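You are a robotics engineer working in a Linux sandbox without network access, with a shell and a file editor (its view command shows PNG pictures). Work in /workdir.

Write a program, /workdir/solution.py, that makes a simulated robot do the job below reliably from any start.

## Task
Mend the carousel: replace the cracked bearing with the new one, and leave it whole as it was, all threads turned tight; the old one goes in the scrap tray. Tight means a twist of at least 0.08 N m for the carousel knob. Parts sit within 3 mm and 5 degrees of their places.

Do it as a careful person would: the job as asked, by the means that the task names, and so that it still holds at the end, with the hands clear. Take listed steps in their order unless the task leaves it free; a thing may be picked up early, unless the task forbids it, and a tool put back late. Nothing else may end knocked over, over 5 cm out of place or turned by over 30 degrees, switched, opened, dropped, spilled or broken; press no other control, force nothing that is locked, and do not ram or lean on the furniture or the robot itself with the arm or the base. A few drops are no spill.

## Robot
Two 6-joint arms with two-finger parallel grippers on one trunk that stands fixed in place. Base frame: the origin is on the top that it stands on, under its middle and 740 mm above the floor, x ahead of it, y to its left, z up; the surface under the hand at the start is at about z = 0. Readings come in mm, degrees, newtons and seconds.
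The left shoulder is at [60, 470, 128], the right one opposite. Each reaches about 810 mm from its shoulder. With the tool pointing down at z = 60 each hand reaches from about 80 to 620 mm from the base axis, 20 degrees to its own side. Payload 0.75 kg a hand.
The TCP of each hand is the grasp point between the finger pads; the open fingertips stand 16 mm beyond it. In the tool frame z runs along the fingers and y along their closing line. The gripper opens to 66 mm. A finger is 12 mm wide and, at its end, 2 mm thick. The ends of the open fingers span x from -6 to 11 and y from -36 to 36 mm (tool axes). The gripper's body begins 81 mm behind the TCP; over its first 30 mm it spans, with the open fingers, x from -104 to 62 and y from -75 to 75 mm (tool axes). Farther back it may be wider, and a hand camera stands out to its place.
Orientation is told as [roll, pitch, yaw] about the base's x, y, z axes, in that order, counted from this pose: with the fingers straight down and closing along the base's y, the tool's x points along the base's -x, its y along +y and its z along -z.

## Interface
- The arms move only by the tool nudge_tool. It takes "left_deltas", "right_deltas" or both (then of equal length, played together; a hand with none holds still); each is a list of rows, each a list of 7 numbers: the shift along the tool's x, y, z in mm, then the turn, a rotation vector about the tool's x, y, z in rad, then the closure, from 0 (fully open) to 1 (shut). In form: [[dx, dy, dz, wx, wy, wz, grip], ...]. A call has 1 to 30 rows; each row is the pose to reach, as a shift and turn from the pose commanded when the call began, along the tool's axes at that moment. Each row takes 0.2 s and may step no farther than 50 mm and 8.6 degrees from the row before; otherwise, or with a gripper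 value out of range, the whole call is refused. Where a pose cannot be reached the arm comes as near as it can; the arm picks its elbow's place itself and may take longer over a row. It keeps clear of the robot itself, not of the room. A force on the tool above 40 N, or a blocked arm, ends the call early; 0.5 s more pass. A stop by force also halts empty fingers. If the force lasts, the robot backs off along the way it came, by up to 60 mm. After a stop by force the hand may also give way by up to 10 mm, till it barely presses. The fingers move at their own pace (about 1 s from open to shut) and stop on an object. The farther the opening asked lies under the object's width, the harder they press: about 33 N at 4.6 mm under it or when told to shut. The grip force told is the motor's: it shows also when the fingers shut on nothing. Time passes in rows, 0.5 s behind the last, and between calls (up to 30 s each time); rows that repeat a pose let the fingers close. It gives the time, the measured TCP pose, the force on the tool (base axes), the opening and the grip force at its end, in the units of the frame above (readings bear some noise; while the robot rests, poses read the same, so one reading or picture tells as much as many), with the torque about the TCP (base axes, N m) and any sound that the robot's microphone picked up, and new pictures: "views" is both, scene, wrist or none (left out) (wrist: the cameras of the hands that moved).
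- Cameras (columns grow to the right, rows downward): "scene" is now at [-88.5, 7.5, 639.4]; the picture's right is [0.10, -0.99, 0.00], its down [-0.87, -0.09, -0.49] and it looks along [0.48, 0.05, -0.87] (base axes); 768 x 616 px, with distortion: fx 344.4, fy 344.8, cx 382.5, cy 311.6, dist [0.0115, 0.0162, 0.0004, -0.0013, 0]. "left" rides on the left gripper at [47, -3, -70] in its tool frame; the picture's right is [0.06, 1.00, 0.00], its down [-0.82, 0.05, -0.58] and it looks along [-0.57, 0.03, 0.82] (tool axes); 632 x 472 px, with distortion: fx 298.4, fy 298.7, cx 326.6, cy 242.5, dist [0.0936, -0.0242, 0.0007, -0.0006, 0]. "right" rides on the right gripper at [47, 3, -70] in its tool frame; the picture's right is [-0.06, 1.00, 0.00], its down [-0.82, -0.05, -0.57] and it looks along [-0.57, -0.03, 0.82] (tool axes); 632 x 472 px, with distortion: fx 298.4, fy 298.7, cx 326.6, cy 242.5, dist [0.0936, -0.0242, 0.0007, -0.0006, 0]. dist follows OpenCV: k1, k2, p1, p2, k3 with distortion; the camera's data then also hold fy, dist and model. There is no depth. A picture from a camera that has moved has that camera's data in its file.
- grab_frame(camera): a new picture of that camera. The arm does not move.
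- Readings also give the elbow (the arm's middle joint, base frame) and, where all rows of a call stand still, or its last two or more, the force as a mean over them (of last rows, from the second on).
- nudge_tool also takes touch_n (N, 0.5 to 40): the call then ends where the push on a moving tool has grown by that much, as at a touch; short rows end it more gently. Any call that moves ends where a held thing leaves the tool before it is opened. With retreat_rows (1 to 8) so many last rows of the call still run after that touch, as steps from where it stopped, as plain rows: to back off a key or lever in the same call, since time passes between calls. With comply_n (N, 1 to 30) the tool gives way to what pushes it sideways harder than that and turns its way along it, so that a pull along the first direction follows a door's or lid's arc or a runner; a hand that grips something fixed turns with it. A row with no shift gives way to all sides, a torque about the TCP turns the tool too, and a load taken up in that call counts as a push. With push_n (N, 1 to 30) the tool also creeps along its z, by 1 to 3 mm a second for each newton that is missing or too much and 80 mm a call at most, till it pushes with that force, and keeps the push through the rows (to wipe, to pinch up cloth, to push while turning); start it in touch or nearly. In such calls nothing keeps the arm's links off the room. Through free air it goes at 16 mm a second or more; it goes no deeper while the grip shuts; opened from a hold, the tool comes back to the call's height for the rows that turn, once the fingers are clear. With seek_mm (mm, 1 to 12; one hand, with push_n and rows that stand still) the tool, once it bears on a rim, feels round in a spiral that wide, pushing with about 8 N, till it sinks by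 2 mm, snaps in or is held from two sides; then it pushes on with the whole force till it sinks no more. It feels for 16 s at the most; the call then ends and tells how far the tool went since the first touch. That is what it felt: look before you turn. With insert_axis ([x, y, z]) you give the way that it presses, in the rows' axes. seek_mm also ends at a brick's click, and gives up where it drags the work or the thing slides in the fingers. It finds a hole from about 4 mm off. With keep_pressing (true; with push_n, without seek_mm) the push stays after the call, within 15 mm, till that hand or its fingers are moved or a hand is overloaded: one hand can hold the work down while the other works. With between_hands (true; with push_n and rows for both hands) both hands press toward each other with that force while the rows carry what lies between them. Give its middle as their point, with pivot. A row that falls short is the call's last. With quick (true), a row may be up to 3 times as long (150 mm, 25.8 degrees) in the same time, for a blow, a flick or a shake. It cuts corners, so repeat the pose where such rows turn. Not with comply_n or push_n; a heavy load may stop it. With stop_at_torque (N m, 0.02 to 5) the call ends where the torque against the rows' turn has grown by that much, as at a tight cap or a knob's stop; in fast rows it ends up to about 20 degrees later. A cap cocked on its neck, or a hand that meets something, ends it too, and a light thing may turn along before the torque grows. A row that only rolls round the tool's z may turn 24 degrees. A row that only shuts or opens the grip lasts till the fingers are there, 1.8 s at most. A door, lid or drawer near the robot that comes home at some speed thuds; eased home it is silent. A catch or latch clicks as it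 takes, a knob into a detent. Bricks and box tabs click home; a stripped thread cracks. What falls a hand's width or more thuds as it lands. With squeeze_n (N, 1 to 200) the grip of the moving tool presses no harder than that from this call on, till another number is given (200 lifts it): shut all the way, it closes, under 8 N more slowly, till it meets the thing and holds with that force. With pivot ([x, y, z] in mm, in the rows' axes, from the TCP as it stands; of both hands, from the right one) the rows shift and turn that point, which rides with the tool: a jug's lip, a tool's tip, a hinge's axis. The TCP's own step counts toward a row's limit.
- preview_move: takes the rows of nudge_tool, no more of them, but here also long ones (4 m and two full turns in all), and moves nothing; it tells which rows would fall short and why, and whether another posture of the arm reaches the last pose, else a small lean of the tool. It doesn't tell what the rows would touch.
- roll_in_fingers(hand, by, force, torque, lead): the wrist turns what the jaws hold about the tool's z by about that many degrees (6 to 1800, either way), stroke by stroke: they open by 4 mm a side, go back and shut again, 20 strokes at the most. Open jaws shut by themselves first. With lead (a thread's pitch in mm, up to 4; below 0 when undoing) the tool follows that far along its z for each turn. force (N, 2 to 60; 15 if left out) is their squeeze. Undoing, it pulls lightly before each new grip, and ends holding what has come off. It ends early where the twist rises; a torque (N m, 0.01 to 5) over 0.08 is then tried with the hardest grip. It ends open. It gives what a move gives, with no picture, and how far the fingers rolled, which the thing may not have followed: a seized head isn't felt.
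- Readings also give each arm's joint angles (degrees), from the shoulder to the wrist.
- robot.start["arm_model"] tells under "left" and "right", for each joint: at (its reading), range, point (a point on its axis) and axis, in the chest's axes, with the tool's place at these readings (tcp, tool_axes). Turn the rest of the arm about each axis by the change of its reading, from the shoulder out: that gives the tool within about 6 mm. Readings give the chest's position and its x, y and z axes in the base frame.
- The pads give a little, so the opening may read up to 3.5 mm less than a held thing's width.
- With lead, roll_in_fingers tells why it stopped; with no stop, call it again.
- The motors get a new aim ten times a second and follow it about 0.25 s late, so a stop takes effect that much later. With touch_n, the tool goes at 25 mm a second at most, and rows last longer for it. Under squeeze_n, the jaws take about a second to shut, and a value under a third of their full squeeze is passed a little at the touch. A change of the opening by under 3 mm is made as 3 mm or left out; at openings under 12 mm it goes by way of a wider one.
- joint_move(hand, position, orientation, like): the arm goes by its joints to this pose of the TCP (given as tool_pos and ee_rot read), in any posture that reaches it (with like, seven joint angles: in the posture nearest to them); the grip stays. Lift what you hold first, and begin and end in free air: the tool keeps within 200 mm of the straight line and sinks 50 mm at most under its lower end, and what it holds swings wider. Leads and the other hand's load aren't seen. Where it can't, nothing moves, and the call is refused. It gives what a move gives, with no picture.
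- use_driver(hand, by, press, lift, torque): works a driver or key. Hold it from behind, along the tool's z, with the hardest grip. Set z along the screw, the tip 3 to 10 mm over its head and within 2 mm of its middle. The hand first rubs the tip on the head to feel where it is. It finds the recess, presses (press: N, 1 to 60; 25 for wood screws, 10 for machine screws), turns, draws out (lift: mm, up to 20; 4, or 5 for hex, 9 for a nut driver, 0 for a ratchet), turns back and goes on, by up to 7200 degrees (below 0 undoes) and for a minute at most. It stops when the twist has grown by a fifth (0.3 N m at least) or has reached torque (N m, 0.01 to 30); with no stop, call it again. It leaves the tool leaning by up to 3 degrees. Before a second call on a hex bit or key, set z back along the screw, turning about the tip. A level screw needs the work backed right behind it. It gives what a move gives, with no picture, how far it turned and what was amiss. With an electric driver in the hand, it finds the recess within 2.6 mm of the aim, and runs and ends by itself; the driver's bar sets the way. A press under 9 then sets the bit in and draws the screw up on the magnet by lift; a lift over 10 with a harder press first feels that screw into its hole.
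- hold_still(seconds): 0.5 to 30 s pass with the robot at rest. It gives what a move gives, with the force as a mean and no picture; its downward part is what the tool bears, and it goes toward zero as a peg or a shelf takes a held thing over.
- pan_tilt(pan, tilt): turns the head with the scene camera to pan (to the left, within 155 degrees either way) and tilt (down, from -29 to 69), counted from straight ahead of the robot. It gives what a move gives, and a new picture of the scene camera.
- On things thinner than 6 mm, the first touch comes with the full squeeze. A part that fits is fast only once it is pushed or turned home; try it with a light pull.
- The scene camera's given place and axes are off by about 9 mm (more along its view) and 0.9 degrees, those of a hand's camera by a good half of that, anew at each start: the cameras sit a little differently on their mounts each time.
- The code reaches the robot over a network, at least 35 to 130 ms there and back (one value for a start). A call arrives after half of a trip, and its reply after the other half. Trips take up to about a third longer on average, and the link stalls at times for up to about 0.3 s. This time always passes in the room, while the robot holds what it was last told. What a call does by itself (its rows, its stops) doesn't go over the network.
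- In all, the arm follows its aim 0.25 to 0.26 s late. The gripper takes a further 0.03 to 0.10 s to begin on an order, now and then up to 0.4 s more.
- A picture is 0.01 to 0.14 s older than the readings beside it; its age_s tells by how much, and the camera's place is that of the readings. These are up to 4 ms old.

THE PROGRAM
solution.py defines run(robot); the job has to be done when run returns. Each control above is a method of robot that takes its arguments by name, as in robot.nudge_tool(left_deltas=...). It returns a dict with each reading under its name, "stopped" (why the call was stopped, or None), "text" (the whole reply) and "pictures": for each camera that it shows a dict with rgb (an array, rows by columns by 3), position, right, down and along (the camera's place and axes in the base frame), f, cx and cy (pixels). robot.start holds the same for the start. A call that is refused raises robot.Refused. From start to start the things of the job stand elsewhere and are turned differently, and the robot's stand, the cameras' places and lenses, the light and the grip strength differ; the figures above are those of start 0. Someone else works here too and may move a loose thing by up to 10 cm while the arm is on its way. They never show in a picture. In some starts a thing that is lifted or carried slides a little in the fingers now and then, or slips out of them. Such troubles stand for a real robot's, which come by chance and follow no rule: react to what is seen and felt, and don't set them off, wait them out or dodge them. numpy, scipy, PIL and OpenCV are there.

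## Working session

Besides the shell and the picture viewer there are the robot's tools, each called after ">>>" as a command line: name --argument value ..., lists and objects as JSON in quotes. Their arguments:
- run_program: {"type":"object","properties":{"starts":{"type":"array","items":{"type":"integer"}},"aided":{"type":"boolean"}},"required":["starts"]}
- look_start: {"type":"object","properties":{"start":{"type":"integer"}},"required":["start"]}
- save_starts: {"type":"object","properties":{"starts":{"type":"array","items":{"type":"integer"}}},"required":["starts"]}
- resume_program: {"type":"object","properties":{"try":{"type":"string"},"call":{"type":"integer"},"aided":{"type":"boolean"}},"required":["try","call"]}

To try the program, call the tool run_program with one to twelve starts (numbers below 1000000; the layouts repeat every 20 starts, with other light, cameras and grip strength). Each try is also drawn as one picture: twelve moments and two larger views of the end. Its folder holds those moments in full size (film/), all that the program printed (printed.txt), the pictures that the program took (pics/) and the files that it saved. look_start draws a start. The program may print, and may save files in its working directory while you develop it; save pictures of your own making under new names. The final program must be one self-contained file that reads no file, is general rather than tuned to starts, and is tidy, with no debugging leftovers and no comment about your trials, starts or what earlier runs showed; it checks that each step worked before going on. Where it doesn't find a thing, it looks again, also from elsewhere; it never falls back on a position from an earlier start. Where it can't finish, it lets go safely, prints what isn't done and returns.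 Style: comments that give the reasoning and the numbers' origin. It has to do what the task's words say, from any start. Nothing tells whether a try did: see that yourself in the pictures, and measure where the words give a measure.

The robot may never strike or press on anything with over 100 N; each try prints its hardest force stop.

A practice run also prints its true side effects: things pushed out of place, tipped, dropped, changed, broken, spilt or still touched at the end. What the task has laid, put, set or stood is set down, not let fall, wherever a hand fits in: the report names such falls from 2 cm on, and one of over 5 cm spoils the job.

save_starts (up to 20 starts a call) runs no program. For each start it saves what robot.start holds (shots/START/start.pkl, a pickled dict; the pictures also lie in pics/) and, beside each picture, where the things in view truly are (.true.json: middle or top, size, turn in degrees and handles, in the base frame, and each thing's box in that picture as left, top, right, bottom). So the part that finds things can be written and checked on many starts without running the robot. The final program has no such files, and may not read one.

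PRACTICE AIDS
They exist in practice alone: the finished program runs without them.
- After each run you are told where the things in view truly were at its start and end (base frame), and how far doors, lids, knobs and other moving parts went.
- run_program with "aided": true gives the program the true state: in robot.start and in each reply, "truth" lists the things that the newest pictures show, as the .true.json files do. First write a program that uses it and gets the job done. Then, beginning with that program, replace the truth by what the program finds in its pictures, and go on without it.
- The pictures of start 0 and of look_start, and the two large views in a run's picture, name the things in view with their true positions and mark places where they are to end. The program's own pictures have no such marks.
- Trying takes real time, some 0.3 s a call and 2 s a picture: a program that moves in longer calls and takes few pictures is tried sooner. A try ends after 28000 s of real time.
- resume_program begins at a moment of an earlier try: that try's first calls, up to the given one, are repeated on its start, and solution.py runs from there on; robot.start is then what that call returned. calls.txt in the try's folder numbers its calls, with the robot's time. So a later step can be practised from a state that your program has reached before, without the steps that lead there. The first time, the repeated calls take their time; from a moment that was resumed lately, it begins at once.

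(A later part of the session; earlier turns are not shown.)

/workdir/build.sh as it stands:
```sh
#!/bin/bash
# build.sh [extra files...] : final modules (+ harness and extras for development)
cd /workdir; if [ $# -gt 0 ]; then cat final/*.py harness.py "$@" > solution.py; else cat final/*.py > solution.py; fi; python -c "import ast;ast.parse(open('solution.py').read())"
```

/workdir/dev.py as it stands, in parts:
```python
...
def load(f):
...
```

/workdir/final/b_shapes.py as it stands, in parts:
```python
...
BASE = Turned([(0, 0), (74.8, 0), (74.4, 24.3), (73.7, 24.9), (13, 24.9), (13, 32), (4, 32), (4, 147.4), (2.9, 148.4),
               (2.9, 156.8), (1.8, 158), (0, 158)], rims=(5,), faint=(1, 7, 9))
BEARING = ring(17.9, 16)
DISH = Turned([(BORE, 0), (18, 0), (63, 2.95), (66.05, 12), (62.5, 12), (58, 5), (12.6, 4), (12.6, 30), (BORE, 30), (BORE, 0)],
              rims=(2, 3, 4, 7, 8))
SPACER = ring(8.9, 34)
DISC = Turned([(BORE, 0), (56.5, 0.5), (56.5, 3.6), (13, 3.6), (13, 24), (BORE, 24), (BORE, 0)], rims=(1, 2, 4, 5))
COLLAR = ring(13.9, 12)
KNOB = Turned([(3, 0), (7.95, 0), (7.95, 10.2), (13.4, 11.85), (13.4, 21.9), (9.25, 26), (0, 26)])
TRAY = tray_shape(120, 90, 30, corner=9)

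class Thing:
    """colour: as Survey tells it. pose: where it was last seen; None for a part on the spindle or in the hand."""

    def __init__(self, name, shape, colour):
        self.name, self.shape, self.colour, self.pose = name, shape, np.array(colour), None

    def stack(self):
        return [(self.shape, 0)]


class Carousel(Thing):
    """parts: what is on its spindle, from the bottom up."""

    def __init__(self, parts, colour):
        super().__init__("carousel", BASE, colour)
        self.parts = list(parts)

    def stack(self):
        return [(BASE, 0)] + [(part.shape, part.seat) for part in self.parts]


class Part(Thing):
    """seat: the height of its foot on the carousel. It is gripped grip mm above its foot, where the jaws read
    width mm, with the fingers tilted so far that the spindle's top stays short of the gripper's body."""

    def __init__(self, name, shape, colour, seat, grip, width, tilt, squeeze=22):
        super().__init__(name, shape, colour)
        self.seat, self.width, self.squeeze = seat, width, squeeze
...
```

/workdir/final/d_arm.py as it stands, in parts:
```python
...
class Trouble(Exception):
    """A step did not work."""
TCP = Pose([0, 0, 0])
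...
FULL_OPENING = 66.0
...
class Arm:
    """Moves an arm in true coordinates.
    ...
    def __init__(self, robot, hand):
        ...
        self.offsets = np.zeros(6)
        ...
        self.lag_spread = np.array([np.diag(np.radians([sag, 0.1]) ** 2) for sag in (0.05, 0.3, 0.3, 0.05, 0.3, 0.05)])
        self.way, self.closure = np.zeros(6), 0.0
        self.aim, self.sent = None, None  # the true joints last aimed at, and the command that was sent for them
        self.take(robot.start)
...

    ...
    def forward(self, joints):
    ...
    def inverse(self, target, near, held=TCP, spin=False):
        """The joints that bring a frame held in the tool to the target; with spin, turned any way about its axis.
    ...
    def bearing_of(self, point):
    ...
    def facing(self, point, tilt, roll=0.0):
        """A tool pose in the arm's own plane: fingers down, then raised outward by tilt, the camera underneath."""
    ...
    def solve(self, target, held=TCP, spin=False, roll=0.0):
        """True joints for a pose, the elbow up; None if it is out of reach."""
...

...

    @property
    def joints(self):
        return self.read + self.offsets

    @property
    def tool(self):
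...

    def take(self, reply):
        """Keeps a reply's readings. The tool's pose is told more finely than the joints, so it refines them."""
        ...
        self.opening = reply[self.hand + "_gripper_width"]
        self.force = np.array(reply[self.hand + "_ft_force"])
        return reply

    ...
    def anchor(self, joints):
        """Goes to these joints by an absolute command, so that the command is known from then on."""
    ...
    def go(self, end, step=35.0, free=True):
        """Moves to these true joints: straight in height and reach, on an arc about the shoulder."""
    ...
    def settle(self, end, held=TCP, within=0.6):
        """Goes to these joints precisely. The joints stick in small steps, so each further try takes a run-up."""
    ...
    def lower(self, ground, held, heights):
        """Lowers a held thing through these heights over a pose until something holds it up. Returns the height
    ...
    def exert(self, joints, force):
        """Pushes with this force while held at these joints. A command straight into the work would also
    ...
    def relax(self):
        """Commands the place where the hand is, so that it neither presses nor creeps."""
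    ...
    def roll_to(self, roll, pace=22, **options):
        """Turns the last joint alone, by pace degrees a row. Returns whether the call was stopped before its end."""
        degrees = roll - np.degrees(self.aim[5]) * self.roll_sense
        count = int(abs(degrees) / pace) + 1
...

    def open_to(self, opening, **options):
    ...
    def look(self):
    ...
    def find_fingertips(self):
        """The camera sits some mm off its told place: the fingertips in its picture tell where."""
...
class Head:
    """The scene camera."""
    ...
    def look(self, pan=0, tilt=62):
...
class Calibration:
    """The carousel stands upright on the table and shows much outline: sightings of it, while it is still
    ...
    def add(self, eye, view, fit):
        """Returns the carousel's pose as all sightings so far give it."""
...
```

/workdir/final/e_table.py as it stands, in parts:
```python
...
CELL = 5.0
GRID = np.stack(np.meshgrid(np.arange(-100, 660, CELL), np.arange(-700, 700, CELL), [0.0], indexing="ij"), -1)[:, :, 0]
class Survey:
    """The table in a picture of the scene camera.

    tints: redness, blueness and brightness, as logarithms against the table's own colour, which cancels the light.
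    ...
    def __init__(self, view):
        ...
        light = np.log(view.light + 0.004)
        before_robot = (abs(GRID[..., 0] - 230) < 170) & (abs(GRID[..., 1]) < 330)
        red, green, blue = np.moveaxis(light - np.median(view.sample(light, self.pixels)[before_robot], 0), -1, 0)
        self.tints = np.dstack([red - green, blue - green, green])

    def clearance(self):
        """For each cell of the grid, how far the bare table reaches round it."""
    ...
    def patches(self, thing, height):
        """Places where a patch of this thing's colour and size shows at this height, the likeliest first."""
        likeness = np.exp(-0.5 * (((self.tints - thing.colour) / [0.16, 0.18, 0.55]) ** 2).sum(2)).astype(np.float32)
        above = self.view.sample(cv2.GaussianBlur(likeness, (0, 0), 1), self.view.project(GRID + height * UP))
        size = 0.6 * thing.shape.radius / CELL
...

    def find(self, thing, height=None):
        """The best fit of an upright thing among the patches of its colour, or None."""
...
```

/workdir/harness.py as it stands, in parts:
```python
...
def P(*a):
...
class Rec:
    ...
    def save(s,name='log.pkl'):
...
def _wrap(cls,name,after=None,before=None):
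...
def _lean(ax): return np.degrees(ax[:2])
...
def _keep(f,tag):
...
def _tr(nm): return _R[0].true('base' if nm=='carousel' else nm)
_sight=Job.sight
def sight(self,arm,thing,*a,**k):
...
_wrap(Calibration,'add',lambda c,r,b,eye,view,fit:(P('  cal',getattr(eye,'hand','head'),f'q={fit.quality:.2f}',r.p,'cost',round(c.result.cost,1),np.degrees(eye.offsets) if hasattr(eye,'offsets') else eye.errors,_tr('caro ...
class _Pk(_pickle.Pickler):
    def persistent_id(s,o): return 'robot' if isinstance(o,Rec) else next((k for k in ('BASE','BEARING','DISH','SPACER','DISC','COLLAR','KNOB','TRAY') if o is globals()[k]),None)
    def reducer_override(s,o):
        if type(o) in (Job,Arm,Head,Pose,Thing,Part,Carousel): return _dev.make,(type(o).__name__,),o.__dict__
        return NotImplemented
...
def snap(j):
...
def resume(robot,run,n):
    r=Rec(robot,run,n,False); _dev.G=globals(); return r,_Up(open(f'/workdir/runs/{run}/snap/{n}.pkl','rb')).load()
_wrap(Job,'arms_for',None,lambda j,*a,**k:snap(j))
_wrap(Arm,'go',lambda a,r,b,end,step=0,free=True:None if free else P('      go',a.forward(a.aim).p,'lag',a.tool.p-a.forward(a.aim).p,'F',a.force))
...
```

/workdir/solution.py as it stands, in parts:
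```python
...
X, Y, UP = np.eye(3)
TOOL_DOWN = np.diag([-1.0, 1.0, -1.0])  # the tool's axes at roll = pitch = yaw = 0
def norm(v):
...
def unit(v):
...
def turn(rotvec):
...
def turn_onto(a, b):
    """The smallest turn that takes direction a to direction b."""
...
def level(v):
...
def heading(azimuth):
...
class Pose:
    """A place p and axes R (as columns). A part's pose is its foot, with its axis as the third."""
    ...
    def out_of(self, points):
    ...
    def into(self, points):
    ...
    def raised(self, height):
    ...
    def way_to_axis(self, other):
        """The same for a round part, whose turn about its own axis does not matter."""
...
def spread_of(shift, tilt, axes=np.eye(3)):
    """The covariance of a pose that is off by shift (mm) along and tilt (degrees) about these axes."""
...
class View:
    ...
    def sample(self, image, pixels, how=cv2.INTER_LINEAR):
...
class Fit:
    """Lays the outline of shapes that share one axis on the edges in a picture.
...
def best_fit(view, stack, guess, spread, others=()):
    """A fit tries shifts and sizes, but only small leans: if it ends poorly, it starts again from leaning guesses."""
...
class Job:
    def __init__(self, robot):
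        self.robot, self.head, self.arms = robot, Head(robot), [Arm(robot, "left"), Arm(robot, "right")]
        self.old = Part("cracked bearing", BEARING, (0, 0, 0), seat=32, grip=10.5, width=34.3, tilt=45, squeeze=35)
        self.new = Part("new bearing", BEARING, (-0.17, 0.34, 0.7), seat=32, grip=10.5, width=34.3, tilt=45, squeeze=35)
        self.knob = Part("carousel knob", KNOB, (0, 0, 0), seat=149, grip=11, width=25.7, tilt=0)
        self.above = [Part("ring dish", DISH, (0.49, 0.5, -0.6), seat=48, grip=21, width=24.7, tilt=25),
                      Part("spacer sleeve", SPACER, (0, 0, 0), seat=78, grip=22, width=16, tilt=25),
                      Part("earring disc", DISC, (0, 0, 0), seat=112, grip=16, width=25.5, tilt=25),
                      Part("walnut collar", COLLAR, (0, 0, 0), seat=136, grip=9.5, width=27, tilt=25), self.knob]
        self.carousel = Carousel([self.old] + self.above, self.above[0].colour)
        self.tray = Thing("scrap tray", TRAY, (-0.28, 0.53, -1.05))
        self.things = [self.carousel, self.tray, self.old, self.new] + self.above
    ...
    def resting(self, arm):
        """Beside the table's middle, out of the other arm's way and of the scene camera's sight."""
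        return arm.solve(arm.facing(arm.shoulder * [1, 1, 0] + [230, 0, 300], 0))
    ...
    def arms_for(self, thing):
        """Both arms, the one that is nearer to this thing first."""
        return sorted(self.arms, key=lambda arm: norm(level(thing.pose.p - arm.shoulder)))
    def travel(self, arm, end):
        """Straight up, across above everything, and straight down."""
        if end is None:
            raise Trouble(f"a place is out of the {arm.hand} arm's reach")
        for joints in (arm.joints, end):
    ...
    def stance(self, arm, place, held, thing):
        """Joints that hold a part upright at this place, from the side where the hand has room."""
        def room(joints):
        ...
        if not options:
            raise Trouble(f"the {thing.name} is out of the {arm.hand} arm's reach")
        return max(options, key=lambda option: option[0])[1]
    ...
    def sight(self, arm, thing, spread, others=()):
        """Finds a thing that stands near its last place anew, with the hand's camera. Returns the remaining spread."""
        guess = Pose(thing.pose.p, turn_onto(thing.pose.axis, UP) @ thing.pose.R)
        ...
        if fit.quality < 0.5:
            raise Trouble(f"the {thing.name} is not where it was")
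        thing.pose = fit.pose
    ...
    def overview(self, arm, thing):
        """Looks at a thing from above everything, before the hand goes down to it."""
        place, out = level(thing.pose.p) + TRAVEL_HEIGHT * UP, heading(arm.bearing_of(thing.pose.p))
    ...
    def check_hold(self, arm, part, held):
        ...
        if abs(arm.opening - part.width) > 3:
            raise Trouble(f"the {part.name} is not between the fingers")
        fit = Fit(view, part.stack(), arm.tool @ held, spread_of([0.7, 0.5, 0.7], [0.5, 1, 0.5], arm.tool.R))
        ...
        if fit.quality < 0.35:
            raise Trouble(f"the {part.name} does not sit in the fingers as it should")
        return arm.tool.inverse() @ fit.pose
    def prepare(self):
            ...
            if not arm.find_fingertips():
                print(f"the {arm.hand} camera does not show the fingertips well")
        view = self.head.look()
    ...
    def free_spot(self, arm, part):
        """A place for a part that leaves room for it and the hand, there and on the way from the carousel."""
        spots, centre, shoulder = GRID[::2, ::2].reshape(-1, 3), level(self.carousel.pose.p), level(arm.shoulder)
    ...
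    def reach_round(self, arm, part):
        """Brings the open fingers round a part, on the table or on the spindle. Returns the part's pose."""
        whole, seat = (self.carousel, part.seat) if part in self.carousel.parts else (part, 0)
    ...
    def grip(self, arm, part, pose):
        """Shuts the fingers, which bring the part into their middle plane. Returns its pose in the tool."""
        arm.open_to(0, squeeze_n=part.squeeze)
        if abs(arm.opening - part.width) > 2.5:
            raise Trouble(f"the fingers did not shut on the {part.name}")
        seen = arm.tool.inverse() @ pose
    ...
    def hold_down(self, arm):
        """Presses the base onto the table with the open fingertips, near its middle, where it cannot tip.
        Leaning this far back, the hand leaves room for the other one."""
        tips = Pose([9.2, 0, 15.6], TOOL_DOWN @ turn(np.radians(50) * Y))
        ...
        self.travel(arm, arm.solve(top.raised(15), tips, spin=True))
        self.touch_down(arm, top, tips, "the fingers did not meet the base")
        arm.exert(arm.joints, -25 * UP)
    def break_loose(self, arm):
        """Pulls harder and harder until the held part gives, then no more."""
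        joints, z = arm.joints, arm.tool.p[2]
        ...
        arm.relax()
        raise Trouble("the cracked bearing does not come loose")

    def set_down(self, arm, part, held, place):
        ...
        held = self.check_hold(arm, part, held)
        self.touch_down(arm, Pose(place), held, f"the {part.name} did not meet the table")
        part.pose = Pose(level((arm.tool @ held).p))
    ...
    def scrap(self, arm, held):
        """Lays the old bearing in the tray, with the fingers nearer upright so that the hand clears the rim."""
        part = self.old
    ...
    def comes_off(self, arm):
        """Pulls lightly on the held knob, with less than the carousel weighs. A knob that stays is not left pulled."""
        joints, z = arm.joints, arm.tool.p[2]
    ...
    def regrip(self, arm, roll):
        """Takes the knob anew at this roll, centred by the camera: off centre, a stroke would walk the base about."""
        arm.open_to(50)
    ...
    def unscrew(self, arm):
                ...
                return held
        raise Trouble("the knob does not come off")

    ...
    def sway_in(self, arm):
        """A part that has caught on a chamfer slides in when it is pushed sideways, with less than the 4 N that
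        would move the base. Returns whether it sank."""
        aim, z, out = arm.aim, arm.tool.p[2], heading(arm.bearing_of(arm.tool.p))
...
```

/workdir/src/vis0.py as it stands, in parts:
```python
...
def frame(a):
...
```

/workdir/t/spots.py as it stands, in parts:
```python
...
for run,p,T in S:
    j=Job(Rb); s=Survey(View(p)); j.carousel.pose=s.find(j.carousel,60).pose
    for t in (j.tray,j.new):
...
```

```bash
cd /workdir && cp -r final final_bak1 && python - <<'E'
s=open('final/b_shapes.py').read()
a=s.index("class Thing:")
s=s[:a]+'''class Thing:
    """colour: as Survey tells it. pose: where it stands on the table; None if it is elsewhere or lost."""

    def __init__(self, name, shape, colour):
        self.name, self.shape, self.colour, self.pose = name, shape, np.array(colour), None

    def stack(self):
        return [(self.shape, 0)]


class Carousel(Thing):
    """parts: what is on its spindle, from the bottom up, each with the height of its foot."""

    def __init__(self, parts, colour):
        super().__init__("carousel", BASE, colour)
        self.parts = {part: part.seat for part in parts}

    def stack(self):
        return [(BASE, 0)] + [(part.shape, height) for part, height in self.parts.items()]


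'''+s[s.index("class Part(Thing):"):]
open('final/b_shapes.py','w').write(s)

s=open('final/d_arm.py').read()
s=s.replace("        self.way, self.closure = np.zeros(6), 0.0\n","        self.way, self.closure, self.load = np.zeros(6), 0.0, None\n")
s=s.replace('''        self.force = np.array(reply[self.hand + "_ft_force"])
''','''        self.twist = -told.axis @ reply[self.hand + "_ft_torque"]
''')
s=s.replace('''    def take(self, reply):''','''    @property
    def roll(self):
        return np.degrees(self.aim[5]) * self.roll_sense

    def take(self, reply):''')
s=s.replace("degrees = roll - np.degrees(self.aim[5]) * self.roll_sense","degrees = roll - self.roll")
open('final/d_arm.py','w').write(s)

s=open('final/e_table.py').read()
s=s.replace('''    """The table in a picture of the scene camera.
''','''    """The table in a picture from high above it.
''')
s=s.replace('''        before_robot = (abs(GRID[..., 0] - 230) < 170) & (abs(GRID[..., 1]) < 330)
        red, green, blue = np.moveaxis(light - np.median(view.sample(light, self.pixels)[before_robot], 0), -1, 0)
''','''        before_robot = (abs(GRID[..., 0] - 230) < 170) & (abs(GRID[..., 1]) < 330) & (view.sample(view.free, self.pixels) > 0)
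        red, green, blue = np.moveaxis(light - np.median(view.sample(light, self.pixels)[before_robot], 0), -1, 0)
''')
s=s.replace('''        likeness = np.exp(-0.5 * (((self.tints - thing.colour) / [0.16, 0.18, 0.55]) ** 2).sum(2)).astype(np.float32)
''','''        scatter = [0.12, 0.13, 0.45] + 0.2 * abs(thing.colour)
        likeness = np.exp(-0.5 * (((self.tints - thing.colour) / scatter) ** 2).sum(2)).astype(np.float32) * self.view.free
''')
a=s.index("    def find(self")
s=s[:a]+'''    def find(self, thing, others=()):
        """The best fit of a thing among the patches of its colour, or None. others: the things whose places are known."""
        stack = thing.stack()
        yaws = np.arange(0, np.pi, np.pi / 12) if thing.shape is TRAY else [0]
        spread = spread_of([thing.shape.radius / 5 + 2] * 2 + [6], [1, 1, 8])
        for place in self.patches(thing, min(0.7 * thing.shape.height, 55)):  # a carousel's colour is that of its dish
            if all(norm(level(place - other.pose.p)) > other.shape.radius for other in others):
                fit = max((Fit(self.view, stack, Pose(place, turn(yaw * UP)), spread) for yaw in yaws), key=lambda f: f.quality)
                if fit.quality > 0.45:
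                    return fit
        return None
'''
open('final/e_table.py','w').write(s)
E
cat > final/f_job.py <<'E'


# ---------------------------------------------------------------- the job

SPINDLE_TOP = BASE.height
THREAD_START = 155.3  # the knob's foot when it rests on the stud's first turn
STROKE = 150  # the wrist rolls 170 degrees or more to either side
TRAVEL_HEIGHT = 215.0  # of the TCP: fingertips and load then pass over the whole carousel, which is 175 high
# The lowest corners of fingers, camera and gripper body, in the tool's frame.
HAND = np.array([(x, side * y, z) for side in (-1, 1) for x, y, z in
                 [(9, 36, 16), (16, 48, -16), (23, 60, -48), (64, 21, -58), (77, 21, -77), (62, 75, -81), (-30, 75, -81)]])


class Job:
    def __init__(self, robot):
        self.head, self.arms = Head(robot), [Arm(robot, "left"), Arm(robot, "right")]
        self.old = Part("cracked bearing", BEARING, (0.31, -0.57, -1.0), seat=32, grip=10.5, width=34.3, tilt=45, squeeze=35)
        self.new = Part("new bearing", BEARING, (-0.17, 0.34, 0.8), seat=32, grip=10.5, width=34.3, tilt=45, squeeze=35)
        self.knob = Part("carousel knob", KNOB, (0.4, -1.3, -0.95), seat=149, grip=11, width=25.7, tilt=0)
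        self.above = [Part("ring dish", DISH, (0.49, 0.47, -0.5), seat=48, grip=21, width=24.7, tilt=25),
                      Part("spacer sleeve", SPACER, (-0.07, 0.15, -2.0), seat=78, grip=22, width=16, tilt=25),
                      Part("earring disc", DISC, (-0.17, 0.25, -0.2), seat=112, grip=16, width=25.5, tilt=25),
                      Part("walnut collar", COLLAR, (0.39, -0.23, -1.7), seat=136, grip=9.5, width=27, tilt=25), self.knob]
        self.carousel = Carousel([self.old] + self.above, self.above[0].colour)
        self.tray = Thing("scrap tray", TRAY, (-0.28, 0.53, -1.05))
        self.things = [self.carousel, self.tray, self.old, self.new] + self.above
        self.clearance, self.spots = None, {}
        self.calibrated = self.pressed = self.tight = False

    def standing(self, but=None):
        return [thing for thing in self.things if thing.pose is not None and thing is not but]

    def in_tray(self, part):
        return part in self.standing() and self.tray in self.standing() and (abs(self.tray.pose.into(part.pose.p)[:2]) < [55, 40]).all()

    # Getting about.

    def resting(self, arm):
        """Beside the table's middle, out of the other arm's way and of the scene camera's sight."""
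        return arm.solve(arm.facing(arm.shoulder * [1, 1, 0] + [230, 0, 300], 0))

    def rest(self, *arms):
        for arm in arms:
            if norm(arm.tool.p - arm.forward(self.resting(arm)).p) > 30:
                self.travel(arm, self.resting(arm))

    def arms_for(self, thing):
        """Both arms, the one that is nearer to this thing first."""
        return sorted(self.arms, key=lambda arm: norm(level(thing.pose.p - arm.shoulder)))

    def use(self, arm):
        self.rest(*(other for other in self.arms if other is not arm))
        return arm

    def travel(self, arm, end):
        """Straight up, across above everything, and straight down."""
        if end is None:
            raise Trouble(f"a place is out of the {arm.hand} arm's reach")
        for joints in (arm.joints, end):
            pose = arm.forward(joints)
            if pose.p[2] < TRAVEL_HEIGHT - 10:
                arm.go(arm.inverse(pose + (TRAVEL_HEIGHT - pose.p[2]) * UP, joints))
        arm.go(end)

    def stance(self, arm, place, held, thing):
        """Joints that hold a part upright at this place, from the side where the hand has room."""
        def room(joints):
            points = np.vstack([arm.forward(joints).out_of(HAND - back * UP) for back in (0, 45)])
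            return min([12] + [np.maximum(np.linalg.norm(level(points - other.pose.p), axis=1) - other.shape.radius,
                                          points[:, 2] - other.shape.height).min() for other in self.standing(but=thing)])

        options = [(arm.solve(Pose(place, turn((arm.bearing_of(place) + np.radians(aside)) * UP)), held), abs(aside))
                   for aside in (0, -20, 20, -40, 40, -60, 60)]
        options = [(room(joints) - 0.03 * aside, joints) for joints, aside in options if joints is not None]
        if not options:
            raise Trouble(f"the {thing.name} is out of the {arm.hand} arm's reach")
        return max(options, key=lambda option: option[0])[1]

    def over_spindle(self, arm, held):
        self.travel(arm, arm.solve(self.carousel.pose.raised(SPINDLE_TOP + 15), held, spin=True))

    # Looking.

    def sight(self, arm, thing, spread):
        """Finds a thing that stands near its last place anew, with the hand's camera."""
        guess = Pose(thing.pose.p, turn_onto(thing.pose.axis, UP) @ thing.pose.R)
        fit = Fit(arm.look(), thing.stack(), guess, spread)
        if fit.quality < 0.5:
            thing.pose = None
            raise Trouble(f"the {thing.name} is not where it was")
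        thing.pose = fit.pose
        return fit

    def overview(self, arm, thing):
        """Looks at a thing from above everything, before the hand goes down to it."""
        place, out = level(thing.pose.p) + TRAVEL_HEIGHT * UP, heading(arm.bearing_of(thing.pose.p))
        options = (arm.solve(arm.facing(place - back * out, tilt)) for back, tilt in ((70, 10), (100, 20), (130, 28), (30, 0)))
        self.travel(arm, next((joints for joints in options if joints is not None), None))
        return self.sight(arm, thing, spread_of([8, 8, 1.5], [0.5, 0.5, 6]))

    def height_of(self, part, view):
        """The height of this part's foot on the spindle, if the picture shows it there."""
        axis, parts = self.carousel.pose, self.carousel.parts
        others = [(BASE, axis)] + [(other.shape, axis.raised(height)) for other, height in parts.items() if other is not part]
        fit = Fit(view, part.stack(), axis.raised(parts.get(part, part.seat)), spread_of([0.7, 0.7, 3], 0.5), others)
        return axis.into(fit.pose.p)[2] if fit.quality > 0.5 else None

    def holds(self, arm):
        return arm.load is not None and abs(arm.opening - arm.load[0].width) < 3

    def check_hold(self, arm, insist=True):
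        """The held part's pose in the tool as the hand's camera shows it now: it may have slid in the fingers."""
        (part, held), view = arm.load, arm.look()
        if not self.holds(arm):
            raise Trouble(f"the {part.name} is not between the fingers")
        fit = Fit(view, part.stack(), arm.tool @ held, spread_of([0.7, 0.5, 0.7], [0.5, 1, 0.5], arm.tool.R))
        slid = best_fit(view, part.stack(), arm.tool @ held, spread_of([4, 0.5, 4], [1, 5, 1], arm.tool.R))
        if slid.quality > fit.quality + 0.1:
            fit = slid
        if fit.quality > 0.4:
            arm.load = part, arm.tool.inverse() @ fit.pose
        elif insist:
            raise Trouble(f"the {part.name} does not sit in the fingers as it should")
        return arm.load[1]

    def views(self):
        """Pictures of the table for as long as more are wanted: the head's, then each hand's from high above."""
        self.rest(*self.arms)
        for pan, tilt in ((0, 62), (30, 55), (-30, 55)):
            yield self.head.look(pan, tilt)
        for arm in self.arms:
            for swing in np.radians([30, 65, 100]) * -np.sign(arm.shoulder[1]):
                self.travel(self.use(arm), arm.solve(arm.facing(level(arm.shoulder) + 280 * heading(swing) + 320 * UP, 0)))
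                yield arm.look()

    def locate(self, thing):
        for view in self.views():
            fit = Survey(view).find(thing, [other for other in self.standing() if other is not self.tray or thing is not self.old])
            if fit is not None:
                thing.pose = fit.pose
                return fit
        raise Trouble(f"the {thing.name} is nowhere to be seen")

    def calibrate(self):
        for arm in self.arms:
            if not arm.find_fingertips():
                print(f"the {arm.hand} camera does not show the fingertips well")
        self.locate(self.carousel)
        self.rest(*self.arms)
        calibration, view = Calibration(self.arms + [self.head], self.carousel.pose), self.head.look()
        self.carousel.pose = calibration.add(self.head, view, Fit(view, self.carousel.stack(), self.carousel.pose, spread_of(20, 2)))
        main, other = self.arms_for(self.carousel)
        for arm in (other, main):
            spread, good = spread_of(15, 3), 0
            looks = [(110, 270, 20, 0), (90, 195, 45, 0), (100, 230, 30, 35), (100, 230, 30, -35)]
            for back, z, tilt, roll in looks + [(0, 240, 0, -100), (0, 240, 0, 100)] * (arm is main):
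                place = self.carousel.pose.p + z * UP - back * heading(arm.bearing_of(self.carousel.pose.p))
                arm.go(arm.solve(arm.facing(place, tilt, roll), roll=roll))
                view = arm.look()
                fit = best_fit(view, self.carousel.stack(), self.carousel.pose, spread)
                if fit.quality > 0.55:
                    self.carousel.pose, spread, good = calibration.add(arm, view, fit), spread_of(6, 1.5), good + 1
                elif not good:
                    break
            if good < 3:
                raise Trouble(f"the {arm.hand} camera does not show the carousel")
            self.rest(arm)
        self.calibrated = True

    def take_stock(self):
        """Finds what is lost, and chooses where to lay the parts aside."""
        for thing in self.things:
            if thing.pose is None and thing not in self.carousel.parts and not self.back_on_spindle(thing):
                self.locate(thing)
        self.rest(*self.arms)
        self.clearance, self.spots = Survey(self.head.look()).clearance(), {}
        for part in sorted(self.above, key=lambda part: -part.shape.radius):
            if part in self.carousel.parts and self.old in self.carousel.parts:
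                self.spots[part] = self.free_spot(self.arms_for(self.carousel)[0], part)

    def back_on_spindle(self, part):
        """A part that slips out over the spindle comes to rest on it."""
        stack = list(self.carousel.parts)
        if part not in [self.old, self.new] + self.above or part.seat != ([32] + [p.seat for p in self.above] + [None])[len(stack)]:
            return False
        height = self.height_of(part, self.overview(self.use(self.arms_for(self.carousel)[0]), self.carousel).view)
        if height is not None:
            self.carousel.parts[part] = height if part is self.knob else part.seat
        return height is not None

    def free_spot(self, arm, part):
        """A place for a part that leaves room for it and the hand, there and on the way from the carousel."""
        spots, centre, shoulder = GRID[::2, ::2].reshape(-1, 3), level(self.carousel.pose.p), level(arm.shoulder)
        reach, bearing = np.linalg.norm(spots - shoulder, axis=1), np.arctan2(*(spots - shoulder).T[1::-1])
        beyond = np.linalg.norm(spots + 50 * unit(spots - shoulder), axis=1)  # the hand overhangs toward the post
        margins = [np.full(len(spots), 25.0), reach - 210, 500 - reach, spots[:, 0] + 30, beyond - 140]
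        for t in np.linspace(1, 0.3, 8):
            r, a = t * reach + (1 - t) * norm(centre - shoulder), t * bearing + (1 - t) * arm.bearing_of(centre)
            passed = shoulder + r[:, None] * np.c_[np.cos(a), np.sin(a), 0 * a]
            room = map_coordinates(self.clearance, (passed - GRID[0, 0])[:, :2].T / CELL, order=1)
            away = np.linalg.norm(passed - centre, axis=1) > 180  # nearer, the carousel itself is what the map shows
            margins.append(room - 70 if t == 1 else np.where(away, room - 45, 25))
        for back in (0, 65, 130):  # the hand's body lies toward the shoulder
            margins.append(np.linalg.norm(spots - back * unit(spots - shoulder) - centre, axis=1) - 150)
        for thing, place in [(thing, thing.pose.p) for thing in self.standing()] + list(self.spots.items()):
            margins.append(np.linalg.norm(level(spots - place), axis=1) - thing.shape.radius - max(part.shape.radius, 25) - 25)
        return spots[np.argmax(np.min(margins, 0) - 0.02 * np.linalg.norm(spots - centre, axis=1))]

    # Taking and putting.

    def reach_round(self, arm, part):
        """Brings the open fingers round a part, on the table or on the spindle. Returns the part's pose."""
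        whole, seat = (self.carousel, self.carousel.parts[part]) if part in self.carousel.parts else (part, 0)
        arm.open_to(FULL_OPENING)
        self.overview(arm, whole)
        stance = self.stance(arm, whole.pose.raised(seat).p, part.held, whole)
        spread = spread_of([4, 4, 1.5], 0.5)
        for back, move in ((45, lambda joints: self.travel(arm, joints)), (15, arm.go)):
            move(arm.inverse(whole.pose.raised(seat), stance, part.held + back * UP, spin=True))
            spread = self.sight(arm, whole, spread).spread + spread_of(1, 0.4)
        arm.settle(arm.inverse(whole.pose.raised(seat), stance, part.held, spin=True), part.held, within=0.8)
        return whole.pose.raised(seat)

    def grip(self, arm, part, pose, squeeze=None):
        """Shuts the fingers, which bring the part into their middle plane. Returns its pose in the tool."""
        arm.open_to(0, squeeze_n=squeeze or part.squeeze)
        if abs(arm.opening - part.width) > 2.5:
            raise Trouble(f"the fingers did not shut on the {part.name}")
        seen = arm.tool.inverse() @ pose
        return Pose(seen.p * [1, 0, 1], turn_onto(part.held.axis, unit(seen.axis * [1, 0, 1])) @ part.held.R)

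    def let_go(self, arm, opening=FULL_OPENING):
        arm.relax()
        arm.load = None
        arm.open_to(opening)
        arm.go(arm.inverse(arm.tool.raised(-45), arm.joints))

    def lift(self, arm, pose, height):
        arm.go(arm.inverse(pose.raised(height), arm.aim, arm.load[1], spin=True), step=12, free=False)

    def pick_up(self, arm, part):
        held = self.grip(arm, part, self.reach_round(arm, part))
        arm.load, part.pose = (part, held), None
        self.lift(arm, arm.tool @ held, 20)
        self.check_hold(arm)

    def pull_off(self, arm, part):
        pose = self.reach_round(arm, part)
        held = self.unscrew(arm) if part is self.knob else self.grip(arm, part, pose)
        if part is self.old:
            self.break_loose(arm)
        arm.load = part, held
        del self.carousel.parts[part]
        self.lift(arm, self.carousel.pose, SPINDLE_TOP + 15)
        self.check_hold(arm)

    def touch_down(self, arm, ground, held, complaint):
        arm.settle(arm.inverse(ground.raised(8), arm.aim, held, spin=True), held, within=2)
        if arm.lower(ground, held, np.arange(4, -14, -2)) is None:
            raise Trouble(complaint)

    def hold_down(self, arm):
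        """Presses the base onto the table with the open fingertips, near its middle, where it cannot tip.
        Leaning this far back, the hand leaves room for the other one."""
        tips = Pose([9.2, 0, 15.6], TOOL_DOWN @ turn(np.radians(50) * Y))
        self.overview(arm, self.carousel)
        top = self.carousel.pose.raised(25) + -35 * heading(arm.bearing_of(self.carousel.pose.p))
        self.travel(arm, arm.solve(top.raised(15), tips, spin=True))
        self.touch_down(arm, top, tips, "the fingers did not meet the base")
        arm.exert(arm.joints, -25 * UP)

    def break_loose(self, arm):
        """Pulls harder and harder until the held part gives, then no more."""
        joints, z = arm.joints, arm.tool.p[2]
        for force in range(4, 35, 2):
            arm.exert(joints, force * UP)
            if arm.tool.p[2] - z > 5:
                return arm.relax()
        raise Trouble("the cracked bearing does not come loose")

    def set_down(self, arm, place):
        part, held = arm.load
        stance = self.stance(arm, place, part.held, part)
        self.travel(arm, arm.inverse(Pose(place).raised(25), stance, held, spin=True))
        held = self.check_hold(arm, insist=False)
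        self.touch_down(arm, Pose(place), held, f"the {part.name} did not meet the table")
        part.pose = Pose(level((arm.tool @ held).p))
        self.spots.pop(part, None)
        self.let_go(arm)
        self.sight(arm, part, spread_of([4, 4, 1.5], 0.5))

    def lay_aside(self, part):
        arm = self.use(self.arms_for(self.carousel)[0])
        self.pull_off(arm, part)
        self.set_down(arm, self.spots[part] if part in self.spots else self.free_spot(arm, part))

    def scrap(self, arm):
        """Lays the old bearing in the tray, with the fingers nearer upright so that the hand clears the rim."""
        self.overview(arm, self.tray)
        upright = Pose(arm.load[1].p, TOOL_DOWN @ turn(np.radians(25) * Y))
        floor = Pose(level(self.tray.pose.p) + (4 + 6) * UP)  # the floor's height, and the dip of the leaning bearing's edge
        self.travel(arm, arm.solve(floor.raised(45), upright, spin=True))
        self.check_hold(arm, insist=False)
        self.touch_down(arm, floor, upright, "the cracked bearing did not meet the tray's floor")
        self.old.pose = floor.raised(-6)
        self.let_go(arm, self.old.width + 9)
        arm.open_to(FULL_OPENING)
        self.sight(arm, self.old, spread_of([6, 6, 1.5], 0.5))

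    # The spindle.

    def sway_in(self, arm):
        """A part that has caught on a chamfer slides in when it is pushed sideways, with less than the 4 N that
        would move the base. Returns whether it sank."""
        aim, z, out = arm.aim, arm.tool.p[2], heading(arm.bearing_of(arm.tool.p))
        side = np.cross(UP, out)
        for push in (1.2 * side, -1.2 * side, 2.2 * side, -2.2 * side, -2.5 * out, 2.5 * out):
            arm.exert(aim, push - 1.5 * UP)
            if arm.tool.p[2] < z - 1.8:
                break
        arm.go(aim, step=8, free=False)
        return arm.tool.p[2] < z - 1.5

    def slide_down(self, arm, seat, margin):
        """Lowers the held part over the spindle until it rests no more than margin above this height: in short
        steps over the stud and the shoulder under it (at 148 mm), and again near the seat."""
        axis, held = self.carousel.pose, self.check_hold(arm)
        arm.settle(arm.inverse(axis.raised(SPINDLE_TOP + 4), arm.aim, held, spin=True), held, within=0.8)
        heights = np.r_[np.arange(SPINDLE_TOP, 140, -2.5), np.arange(138, seat, -7)]
        heights = iter(np.r_[heights[heights > seat + 3], seat + np.arange(2, -13, -2)])
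        while (foot := arm.lower(axis, held, heights)) is not None:
            if foot < seat + margin:
                return
            if not self.sway_in(arm):
                break
        raise Trouble(f"the {arm.load[0].name} does not go onto the spindle")

    def press_home(self, arm):
        """The bearing is a tight fit."""
        arm.exert(arm.joints, -26 * UP)
        self.pressed = True

    def put_on(self, part):
        goal = self.carousel.pose.raised(SPINDLE_TOP + 15)
        arm = self.use(max(self.arms_for(part), key=lambda arm: arm.solve(goal, part.held, spin=True) is not None))
        # The spindle is looked at first, from where the hand will be: a held dish or disc would hide it.
        self.overview(arm, self.carousel)
        self.over_spindle(arm, part.held)
        self.sight(arm, self.carousel, spread_of([1.5, 1.5, 1], 0.4))
        self.pick_up(arm, part)
        self.over_spindle(arm, arm.load[1])
        if part is self.knob:
            return self.start_thread(arm)
        self.slide_down(arm, part.seat, 4 if part is self.new else 2)
        if part is self.new:
            self.press_home(arm)
        self.carousel.parts[part] = part.seat
        self.let_go(arm)
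        height = self.height_of(part, self.sight(arm, self.carousel, spread_of([3, 3, 1.5], 0.5)).view)
        if height is None:
            del self.carousel.parts[part]
            raise Trouble(f"the {part.name} is not on its seat")

    # The knob's thread.

    def comes_off(self, arm):
        """Pulls lightly on the held knob, with less than the carousel weighs. A knob that stays is not left pulled."""
        joints, z = arm.joints, arm.tool.p[2]
        for force, rise in ((3, 1.5), (6, 4)):
            arm.exert(joints, force * UP)
            if arm.tool.p[2] - z < rise:
                arm.relax()
                return False
        arm.relax()
        return True

    def regrip(self, arm, roll, squeeze):
        """Takes the knob anew at this roll, centred by the camera: off centre, a stroke would walk the base about."""
        arm.open_to(50)
        arm.roll_to(roll)
        height = self.height_of(self.knob, self.sight(arm, self.carousel, spread_of([3, 3, 1.5], 0.5)).view)
        if height is None:
            del self.carousel.parts[self.knob]
            raise Trouble("the knob is not on the spindle")
        self.carousel.parts[self.knob] = height
        pose = self.carousel.pose.raised(height)
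        arm.settle(arm.inverse(pose, arm.aim, self.knob.held, spin=True), self.knob.held, within=0.7)
        held = self.grip(arm, self.knob, pose, squeeze)
        arm.relax()
        return held

    def unscrew(self, arm):
        """Returns the knob's pose in the tool once it is off its thread. That takes some seven turns."""
        for _ in range(14):
            held = self.regrip(arm, STROKE, 30)
            arm.roll_to(-STROKE)
            if self.comes_off(arm):
                return held
        raise Trouble("the knob does not come off")

    def start_thread(self, arm):
        """Turns the held knob onto the stud, and keeps hold of it until it stays on against a pull."""
        for _ in range(4):
            arm.roll_to(-STROKE)
            self.slide_down(arm, THREAD_START, 1.3)
            if arm.roll_to(STROKE, pace=11, stop_at_torque=0.1):  # binding so soon, it is cocked
                arm.roll_to(-STROKE)
            arm.relax()
            if not self.comes_off(arm):
                arm.load, self.carousel.parts[self.knob] = None, THREAD_START - 1
                return
            self.lift(arm, self.carousel.pose, SPINDLE_TOP + 15)
        raise Trouble("the knob's thread does not catch")

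    def tighten(self, arm):
        """Turns the knob down, and then on in small steps until the twist stays well over the 0.08 N m asked.
        The fingers would slip at about 0.22 N m, which spares the thread."""
        if norm(arm.tool.p - self.carousel.pose.raised(SPINDLE_TOP + 15).p) > 15:
            self.reach_round(arm, self.knob)
        friction, squeeze = [], 22
        for _ in range(14):
            self.regrip(arm, -STROKE, squeeze)
            if not arm.roll_to(STROKE, pace=11, stop_at_torque=0.1):
                friction.append(arm.twist)
                continue
            if self.carousel.parts[self.knob] > self.knob.seat + 2.5:  # a stroke takes it down by 0.8 mm
                self.lay_aside(self.knob)
                raise Trouble("the knob was cocked on its thread")
            twists = [0, 0]
            for _ in range(11):
                arm.roll_to(arm.roll + 1.5)
                twists.append(arm.twist - np.median(friction or 0.06))
                if min(twists[-3:]) > 0.125:
                    self.tight = True
                    return self.let_go(arm)
            squeeze += 4
        raise Trouble("the knob does not get tight")

    # The whole.

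    def clear_hands(self):
        """Brings both hands to rest, empty, from wherever a step has left them."""
        for arm in sorted(self.arms, key=self.holds):
            if arm.aim is not None:
                if self.holds(arm):
                    self.put_back(arm)
                elif arm.tool.p[2] < TRAVEL_HEIGHT - 10:
                    self.let_go(arm, arm.opening + 12)
                self.rest(arm)
            arm.load = None
            arm.anchor(self.resting(arm))
            arm.open_to(FULL_OPENING)

    def put_back(self, arm):
        part, held = arm.load
        foot = self.carousel.pose.into((arm.tool @ held).p)
        arm.relax()
        if norm(foot[:2]) < 10 and foot[2] < SPINDLE_TOP + 10:
            self.lift(arm, self.carousel.pose, SPINDLE_TOP + 15)
        self.set_down(arm, self.free_spot(arm, part))

    def mend(self):
        """Goes on from whatever is done already."""
        parts = self.carousel.parts
        while self.old in parts and len(parts) > 1:
            self.lay_aside(list(parts)[-1])
        if not self.in_tray(self.old):
            arm, other = self.arms_for(self.tray)
            if self.old in parts:
                self.hold_down(self.use(other))
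                self.pull_off(arm, self.old)
                self.let_go(other)
                self.rest(other)
            else:
                self.pick_up(self.use(arm), self.old)
            self.scrap(arm)
        main = self.arms_for(self.carousel)[0]
        if self.new in parts and not self.pressed:
            self.grip(main, self.new, self.reach_round(self.use(main), self.new))
            self.press_home(main)
            self.let_go(main)
        for part in ([self.new] + self.above)[len(parts):]:
            self.put_on(part)
        if not self.tight:
            self.tighten(self.use(main))

    def inspect(self):
        """A last look at the knob, which is down only if everything under it is, and into the tray."""
        height = self.height_of(self.knob, self.overview(self.use(self.arms_for(self.carousel)[0]), self.carousel).view)
        if height is None or height > self.knob.seat + 2:
            self.tight = False
            raise Trouble("the knob is not down")
        arm = self.use(self.arms_for(self.tray)[0])
        self.overview(arm, self.tray)
        self.sight(arm, self.old, spread_of([6, 6, 1.5], 0.5))
        if not self.in_tray(self.old):
            raise Trouble("the cracked bearing is not in the tray")
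        self.rest(arm)

    def undone(self):
        steps = ["the cracked bearing is not in the scrap tray"] * (not self.in_tray(self.old))
        steps += [f"the {part.name} is not on the carousel" for part in [self.new] + self.above if part not in self.carousel.parts]
        return steps + ["the knob is not turned tight on the mended carousel"] * (not self.tight)


def run(robot):
    job = Job(robot)
    for _ in range(12):
        try:
            job.clear_hands()
            if not job.calibrated:
                job.calibrate()
            job.take_stock()
            job.mend()
            job.inspect()
            print("The carousel is mended, and the cracked bearing is in the scrap tray.")
            return
        except (Trouble, robot.Refused) as trouble:
            print(f"Trouble: {trouble}.")
    for _ in range(3):
        try:
            job.clear_hands()
            break
        except (Trouble, robot.Refused) as trouble:
            print(f"Trouble: {trouble}.")
    print("Not done: " + "; ".join(job.undone() or ["the last check of the work"]) + ".")
E
python - <<'E'
s=open('/workdir/harness.py').read()
a=s.index("_sight=Job.sight"); b=s.index("class _Pk")
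s=s[:a]+'''def _F(a): return np.array(_R[0].last[a.hand+'_ft_force'])
_sight=Job.sight
def sight(self,arm,thing,*a,**k):
    try: return _sight(self,arm,thing,*a,**k)
    finally:
        f=_fits[-1]; P('  sight',arm.hand[0],thing.name,f'q={f.quality:.2f}',f.pose.p,'d',f.pose.p-f.guess.p,'lean',_lean(f.pose.axis),_tr(thing.name)); _keep(f,thing.name.split()[-1])
Job.sight=sight
_hold=Job.check_hold
def check_hold(self,arm,*a,**k):
    del _fits[:]; part,held=arm.load
    try: return _hold(self,arm,*a,**k)
    finally:
        P('  hold',part.name,'w',arm.opening,'q',np.round([f.quality for f in _fits],2),'in',held.p-part.held.p,'d',arm.load[1].p-held.p,round(float(np.degrees(held.way_to_axis(arm.load[1])[4])),1),'at',(arm.tool@arm.load[1]).p,_tr(part.name))
        if _fits: _keep(max(_fits,key=lambda f:f.quality),'hold')
Job.check_hold=check_hold
_wrap(Job,'height_of',lambda j,r,b,part,view:(P('  height',part.name,r and round(r,1),f'q={_fits[-1].quality:.2f}'),_keep(_fits[-1],'height')))
_wrap(Survey,'find',lambda s,r,b,thing,*x:(P('  find',thing.name,r and (round(r.quality,2),r.pose.p,r.pose.axis),_tr(thing.name)),r and _keep(r,'find')))
def _settled(a,r,n,end,held=TCP,within=0): 
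    m=(a.tool@held).way_to_axis(a.forward(end)@held); P('  settle',_R[0].n-n,m[:3],np.degrees(m[3:]),'q',np.round(np.degrees(a.read)))
_wrap(Arm,'settle',_settled,lambda *a,**k:_R[0].n)
_wrap(Arm,'lower',lambda a,r,b,target,held,*x,**k:P('  lower',r and round(r,1),'rel',target.into((a.tool@held).p),'at',(a.tool@held).p,'aim',(a.forward(a.aim)@held).p,'F',_F(a)))
_wrap(Arm,'roll_to',lambda a,r,b,d,*x,**k:P('  roll',round(d),r,'w',a.opening,a.tool.p,'twist',round(a.twist,2),'F',_F(a),_tr('knob')))
_wrap(Job,'comes_off',lambda j,r,z,a,*x:P('  comes_off',r,round(a.tool.p[2]-z,1)),lambda j,a,*x:a.tool.p[2])
_wrap(Job,'lift',lambda j,r,b,a,pose,h:P('  lift',(a.tool@a.load[1]).p-pose.raised(h).p,'F',_F(a)))
_wrap(Job,'break_loose',lambda j,r,n,a:P('  loose at',2+2*(_R[0].n-n-1)),lambda *a:_R[0].n)
_wrap(Calibration,'add',lambda c,r,b,eye,view,fit:(P('  cal',getattr(eye,'hand','head'),f'q={fit.quality:.2f}',r.p,'cost',round(c.result.cost,1),np.degrees(eye.offsets) if hasattr(eye,'offsets') else eye.errors,_tr('carousel')),_keep(fit,'cal')))
'''+s[b:s.index("_wrap(Job,'arms_for'")]+'''for _n in ('lay_aside','put_on','tighten','clear_hands','hold_down','inspect'): _wrap(Job,_n,None,lambda j,*a,**k:snap(j))
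_wrap(Arm,'go',lambda a,r,b,end,step=0,free=True:None if free else P('      go',a.forward(a.aim).p,'lag',a.tool.p-a.forward(a.aim).p,'F',_F(a)))
def brief(a):
    o=_R[0].last; h=a.hand; return f"tool {a.tool.p} aim {a.forward(a.aim).p} r {o[h+'_ee_rot']} F {o[h+'_ft_force']} T {o[h+'_ft_torque']} w {a.opening}"
for _n in ('pull_off','pick_up','set_down','scrap','put_on','start_thread','tighten','clear_hands','put_back','locate','inspect','hold_down','stand_up'):
    _wrap(Job,_n,None,lambda j,*a,_n=_n,**k:P('==',_n,*[x.name for x in a if isinstance(x,Thing)],f"t={_R[0].last['t']:.0f}"))
_wrap(Job,'free_spot',lambda j,r,b,arm,part:P('  spot',part.name,r))
_wrap(Job,'sway_in',lambda j,r,n,a:P('  sway',r,_R[0].n-n),lambda j,a:_R[0].n)
_print=print
def print(*a): P('!!',*a); _print(*a)
_run=run
def run(robot):
    r=Rec(robot)
    try: _run(r)
    except Exception: P(_tb.format_exc()[-900:])
    finally: r.save()
def go_on(robot,name,n,prep=None):
    """resumes the real run loop from a snapshot"""
    global Job
    r,j=resume(robot,name,n); J=Job
    try:
        if prep: prep(r,j)
        class _J:
            def __new__(c,robot): return j
        ch,ts=j.clear_hands,j.take_stock; first=[1]
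        j.clear_hands=lambda:None if first else ch()
        j.take_stock=lambda:(first.pop(),j.__dict__.pop('clear_hands'),j.__dict__.pop('take_stock')) if first else ts()
        _run.__globals__['Job']=_J; _Pk.job=J; _run(r)
    except Exception: P(_tb.format_exc()[-900:])
    finally: r.save()
'''
s=s.replace("if type(o) in (Job,Arm,Head,Pose,Thing,Part,Carousel): return _dev.make,(type(o).__name__,),o.__dict__","if type(o).__name__ in ('Job','Arm','Head','Pose','Thing','Part','Carousel'): return _dev.make,(type(o).__name__,),o.__dict__")
open('/workdir/harness.py','w').write(s)
E
cd /workdir; echo "" > exp/none.py; ./build.sh exp/none.py; python -m pyflakes solution.py 2>/dev/null | head; sed -i 's/s.find(j.carousel,60)/s.find(j.carousel)/' t/spots.py; ./py t/spots.py && echo ok
```

```text
ok
```

```bash
cd /workdir && python - <<'E'
s=open('final/f_job.py').read()
s=s.replace('''                elif not good:
                    break
''','')
s=s.replace('''        stack = list(self.carousel.parts)
        if part not in [self.old, self.new] + self.above or part.seat != ([32] + [p.seat for p in self.above] + [None])[len(stack)]:
            return False
''','''        seats = [other.seat for other in [self.new] + self.above]
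        if not isinstance(part, Part) or seats.index(part.seat) != len(self.carousel.parts):
            return False
''')
s=s.replace('''                arm.load, self.carousel.parts[self.knob] = None, THREAD_START - 1
                return
''','''                self.carousel.parts[self.knob] = THREAD_START - 1
                return self.let_go(arm)
''')
s=s.replace('''        if norm(arm.tool.p - self.carousel.pose.raised(SPINDLE_TOP + 15).p) > 15:
            self.reach_round(arm, self.knob)
''','''        self.reach_round(arm, self.knob)
''')
open('final/f_job.py','w').write(s)
E
./build.sh exp/none.py
```

```text
(no output)
```

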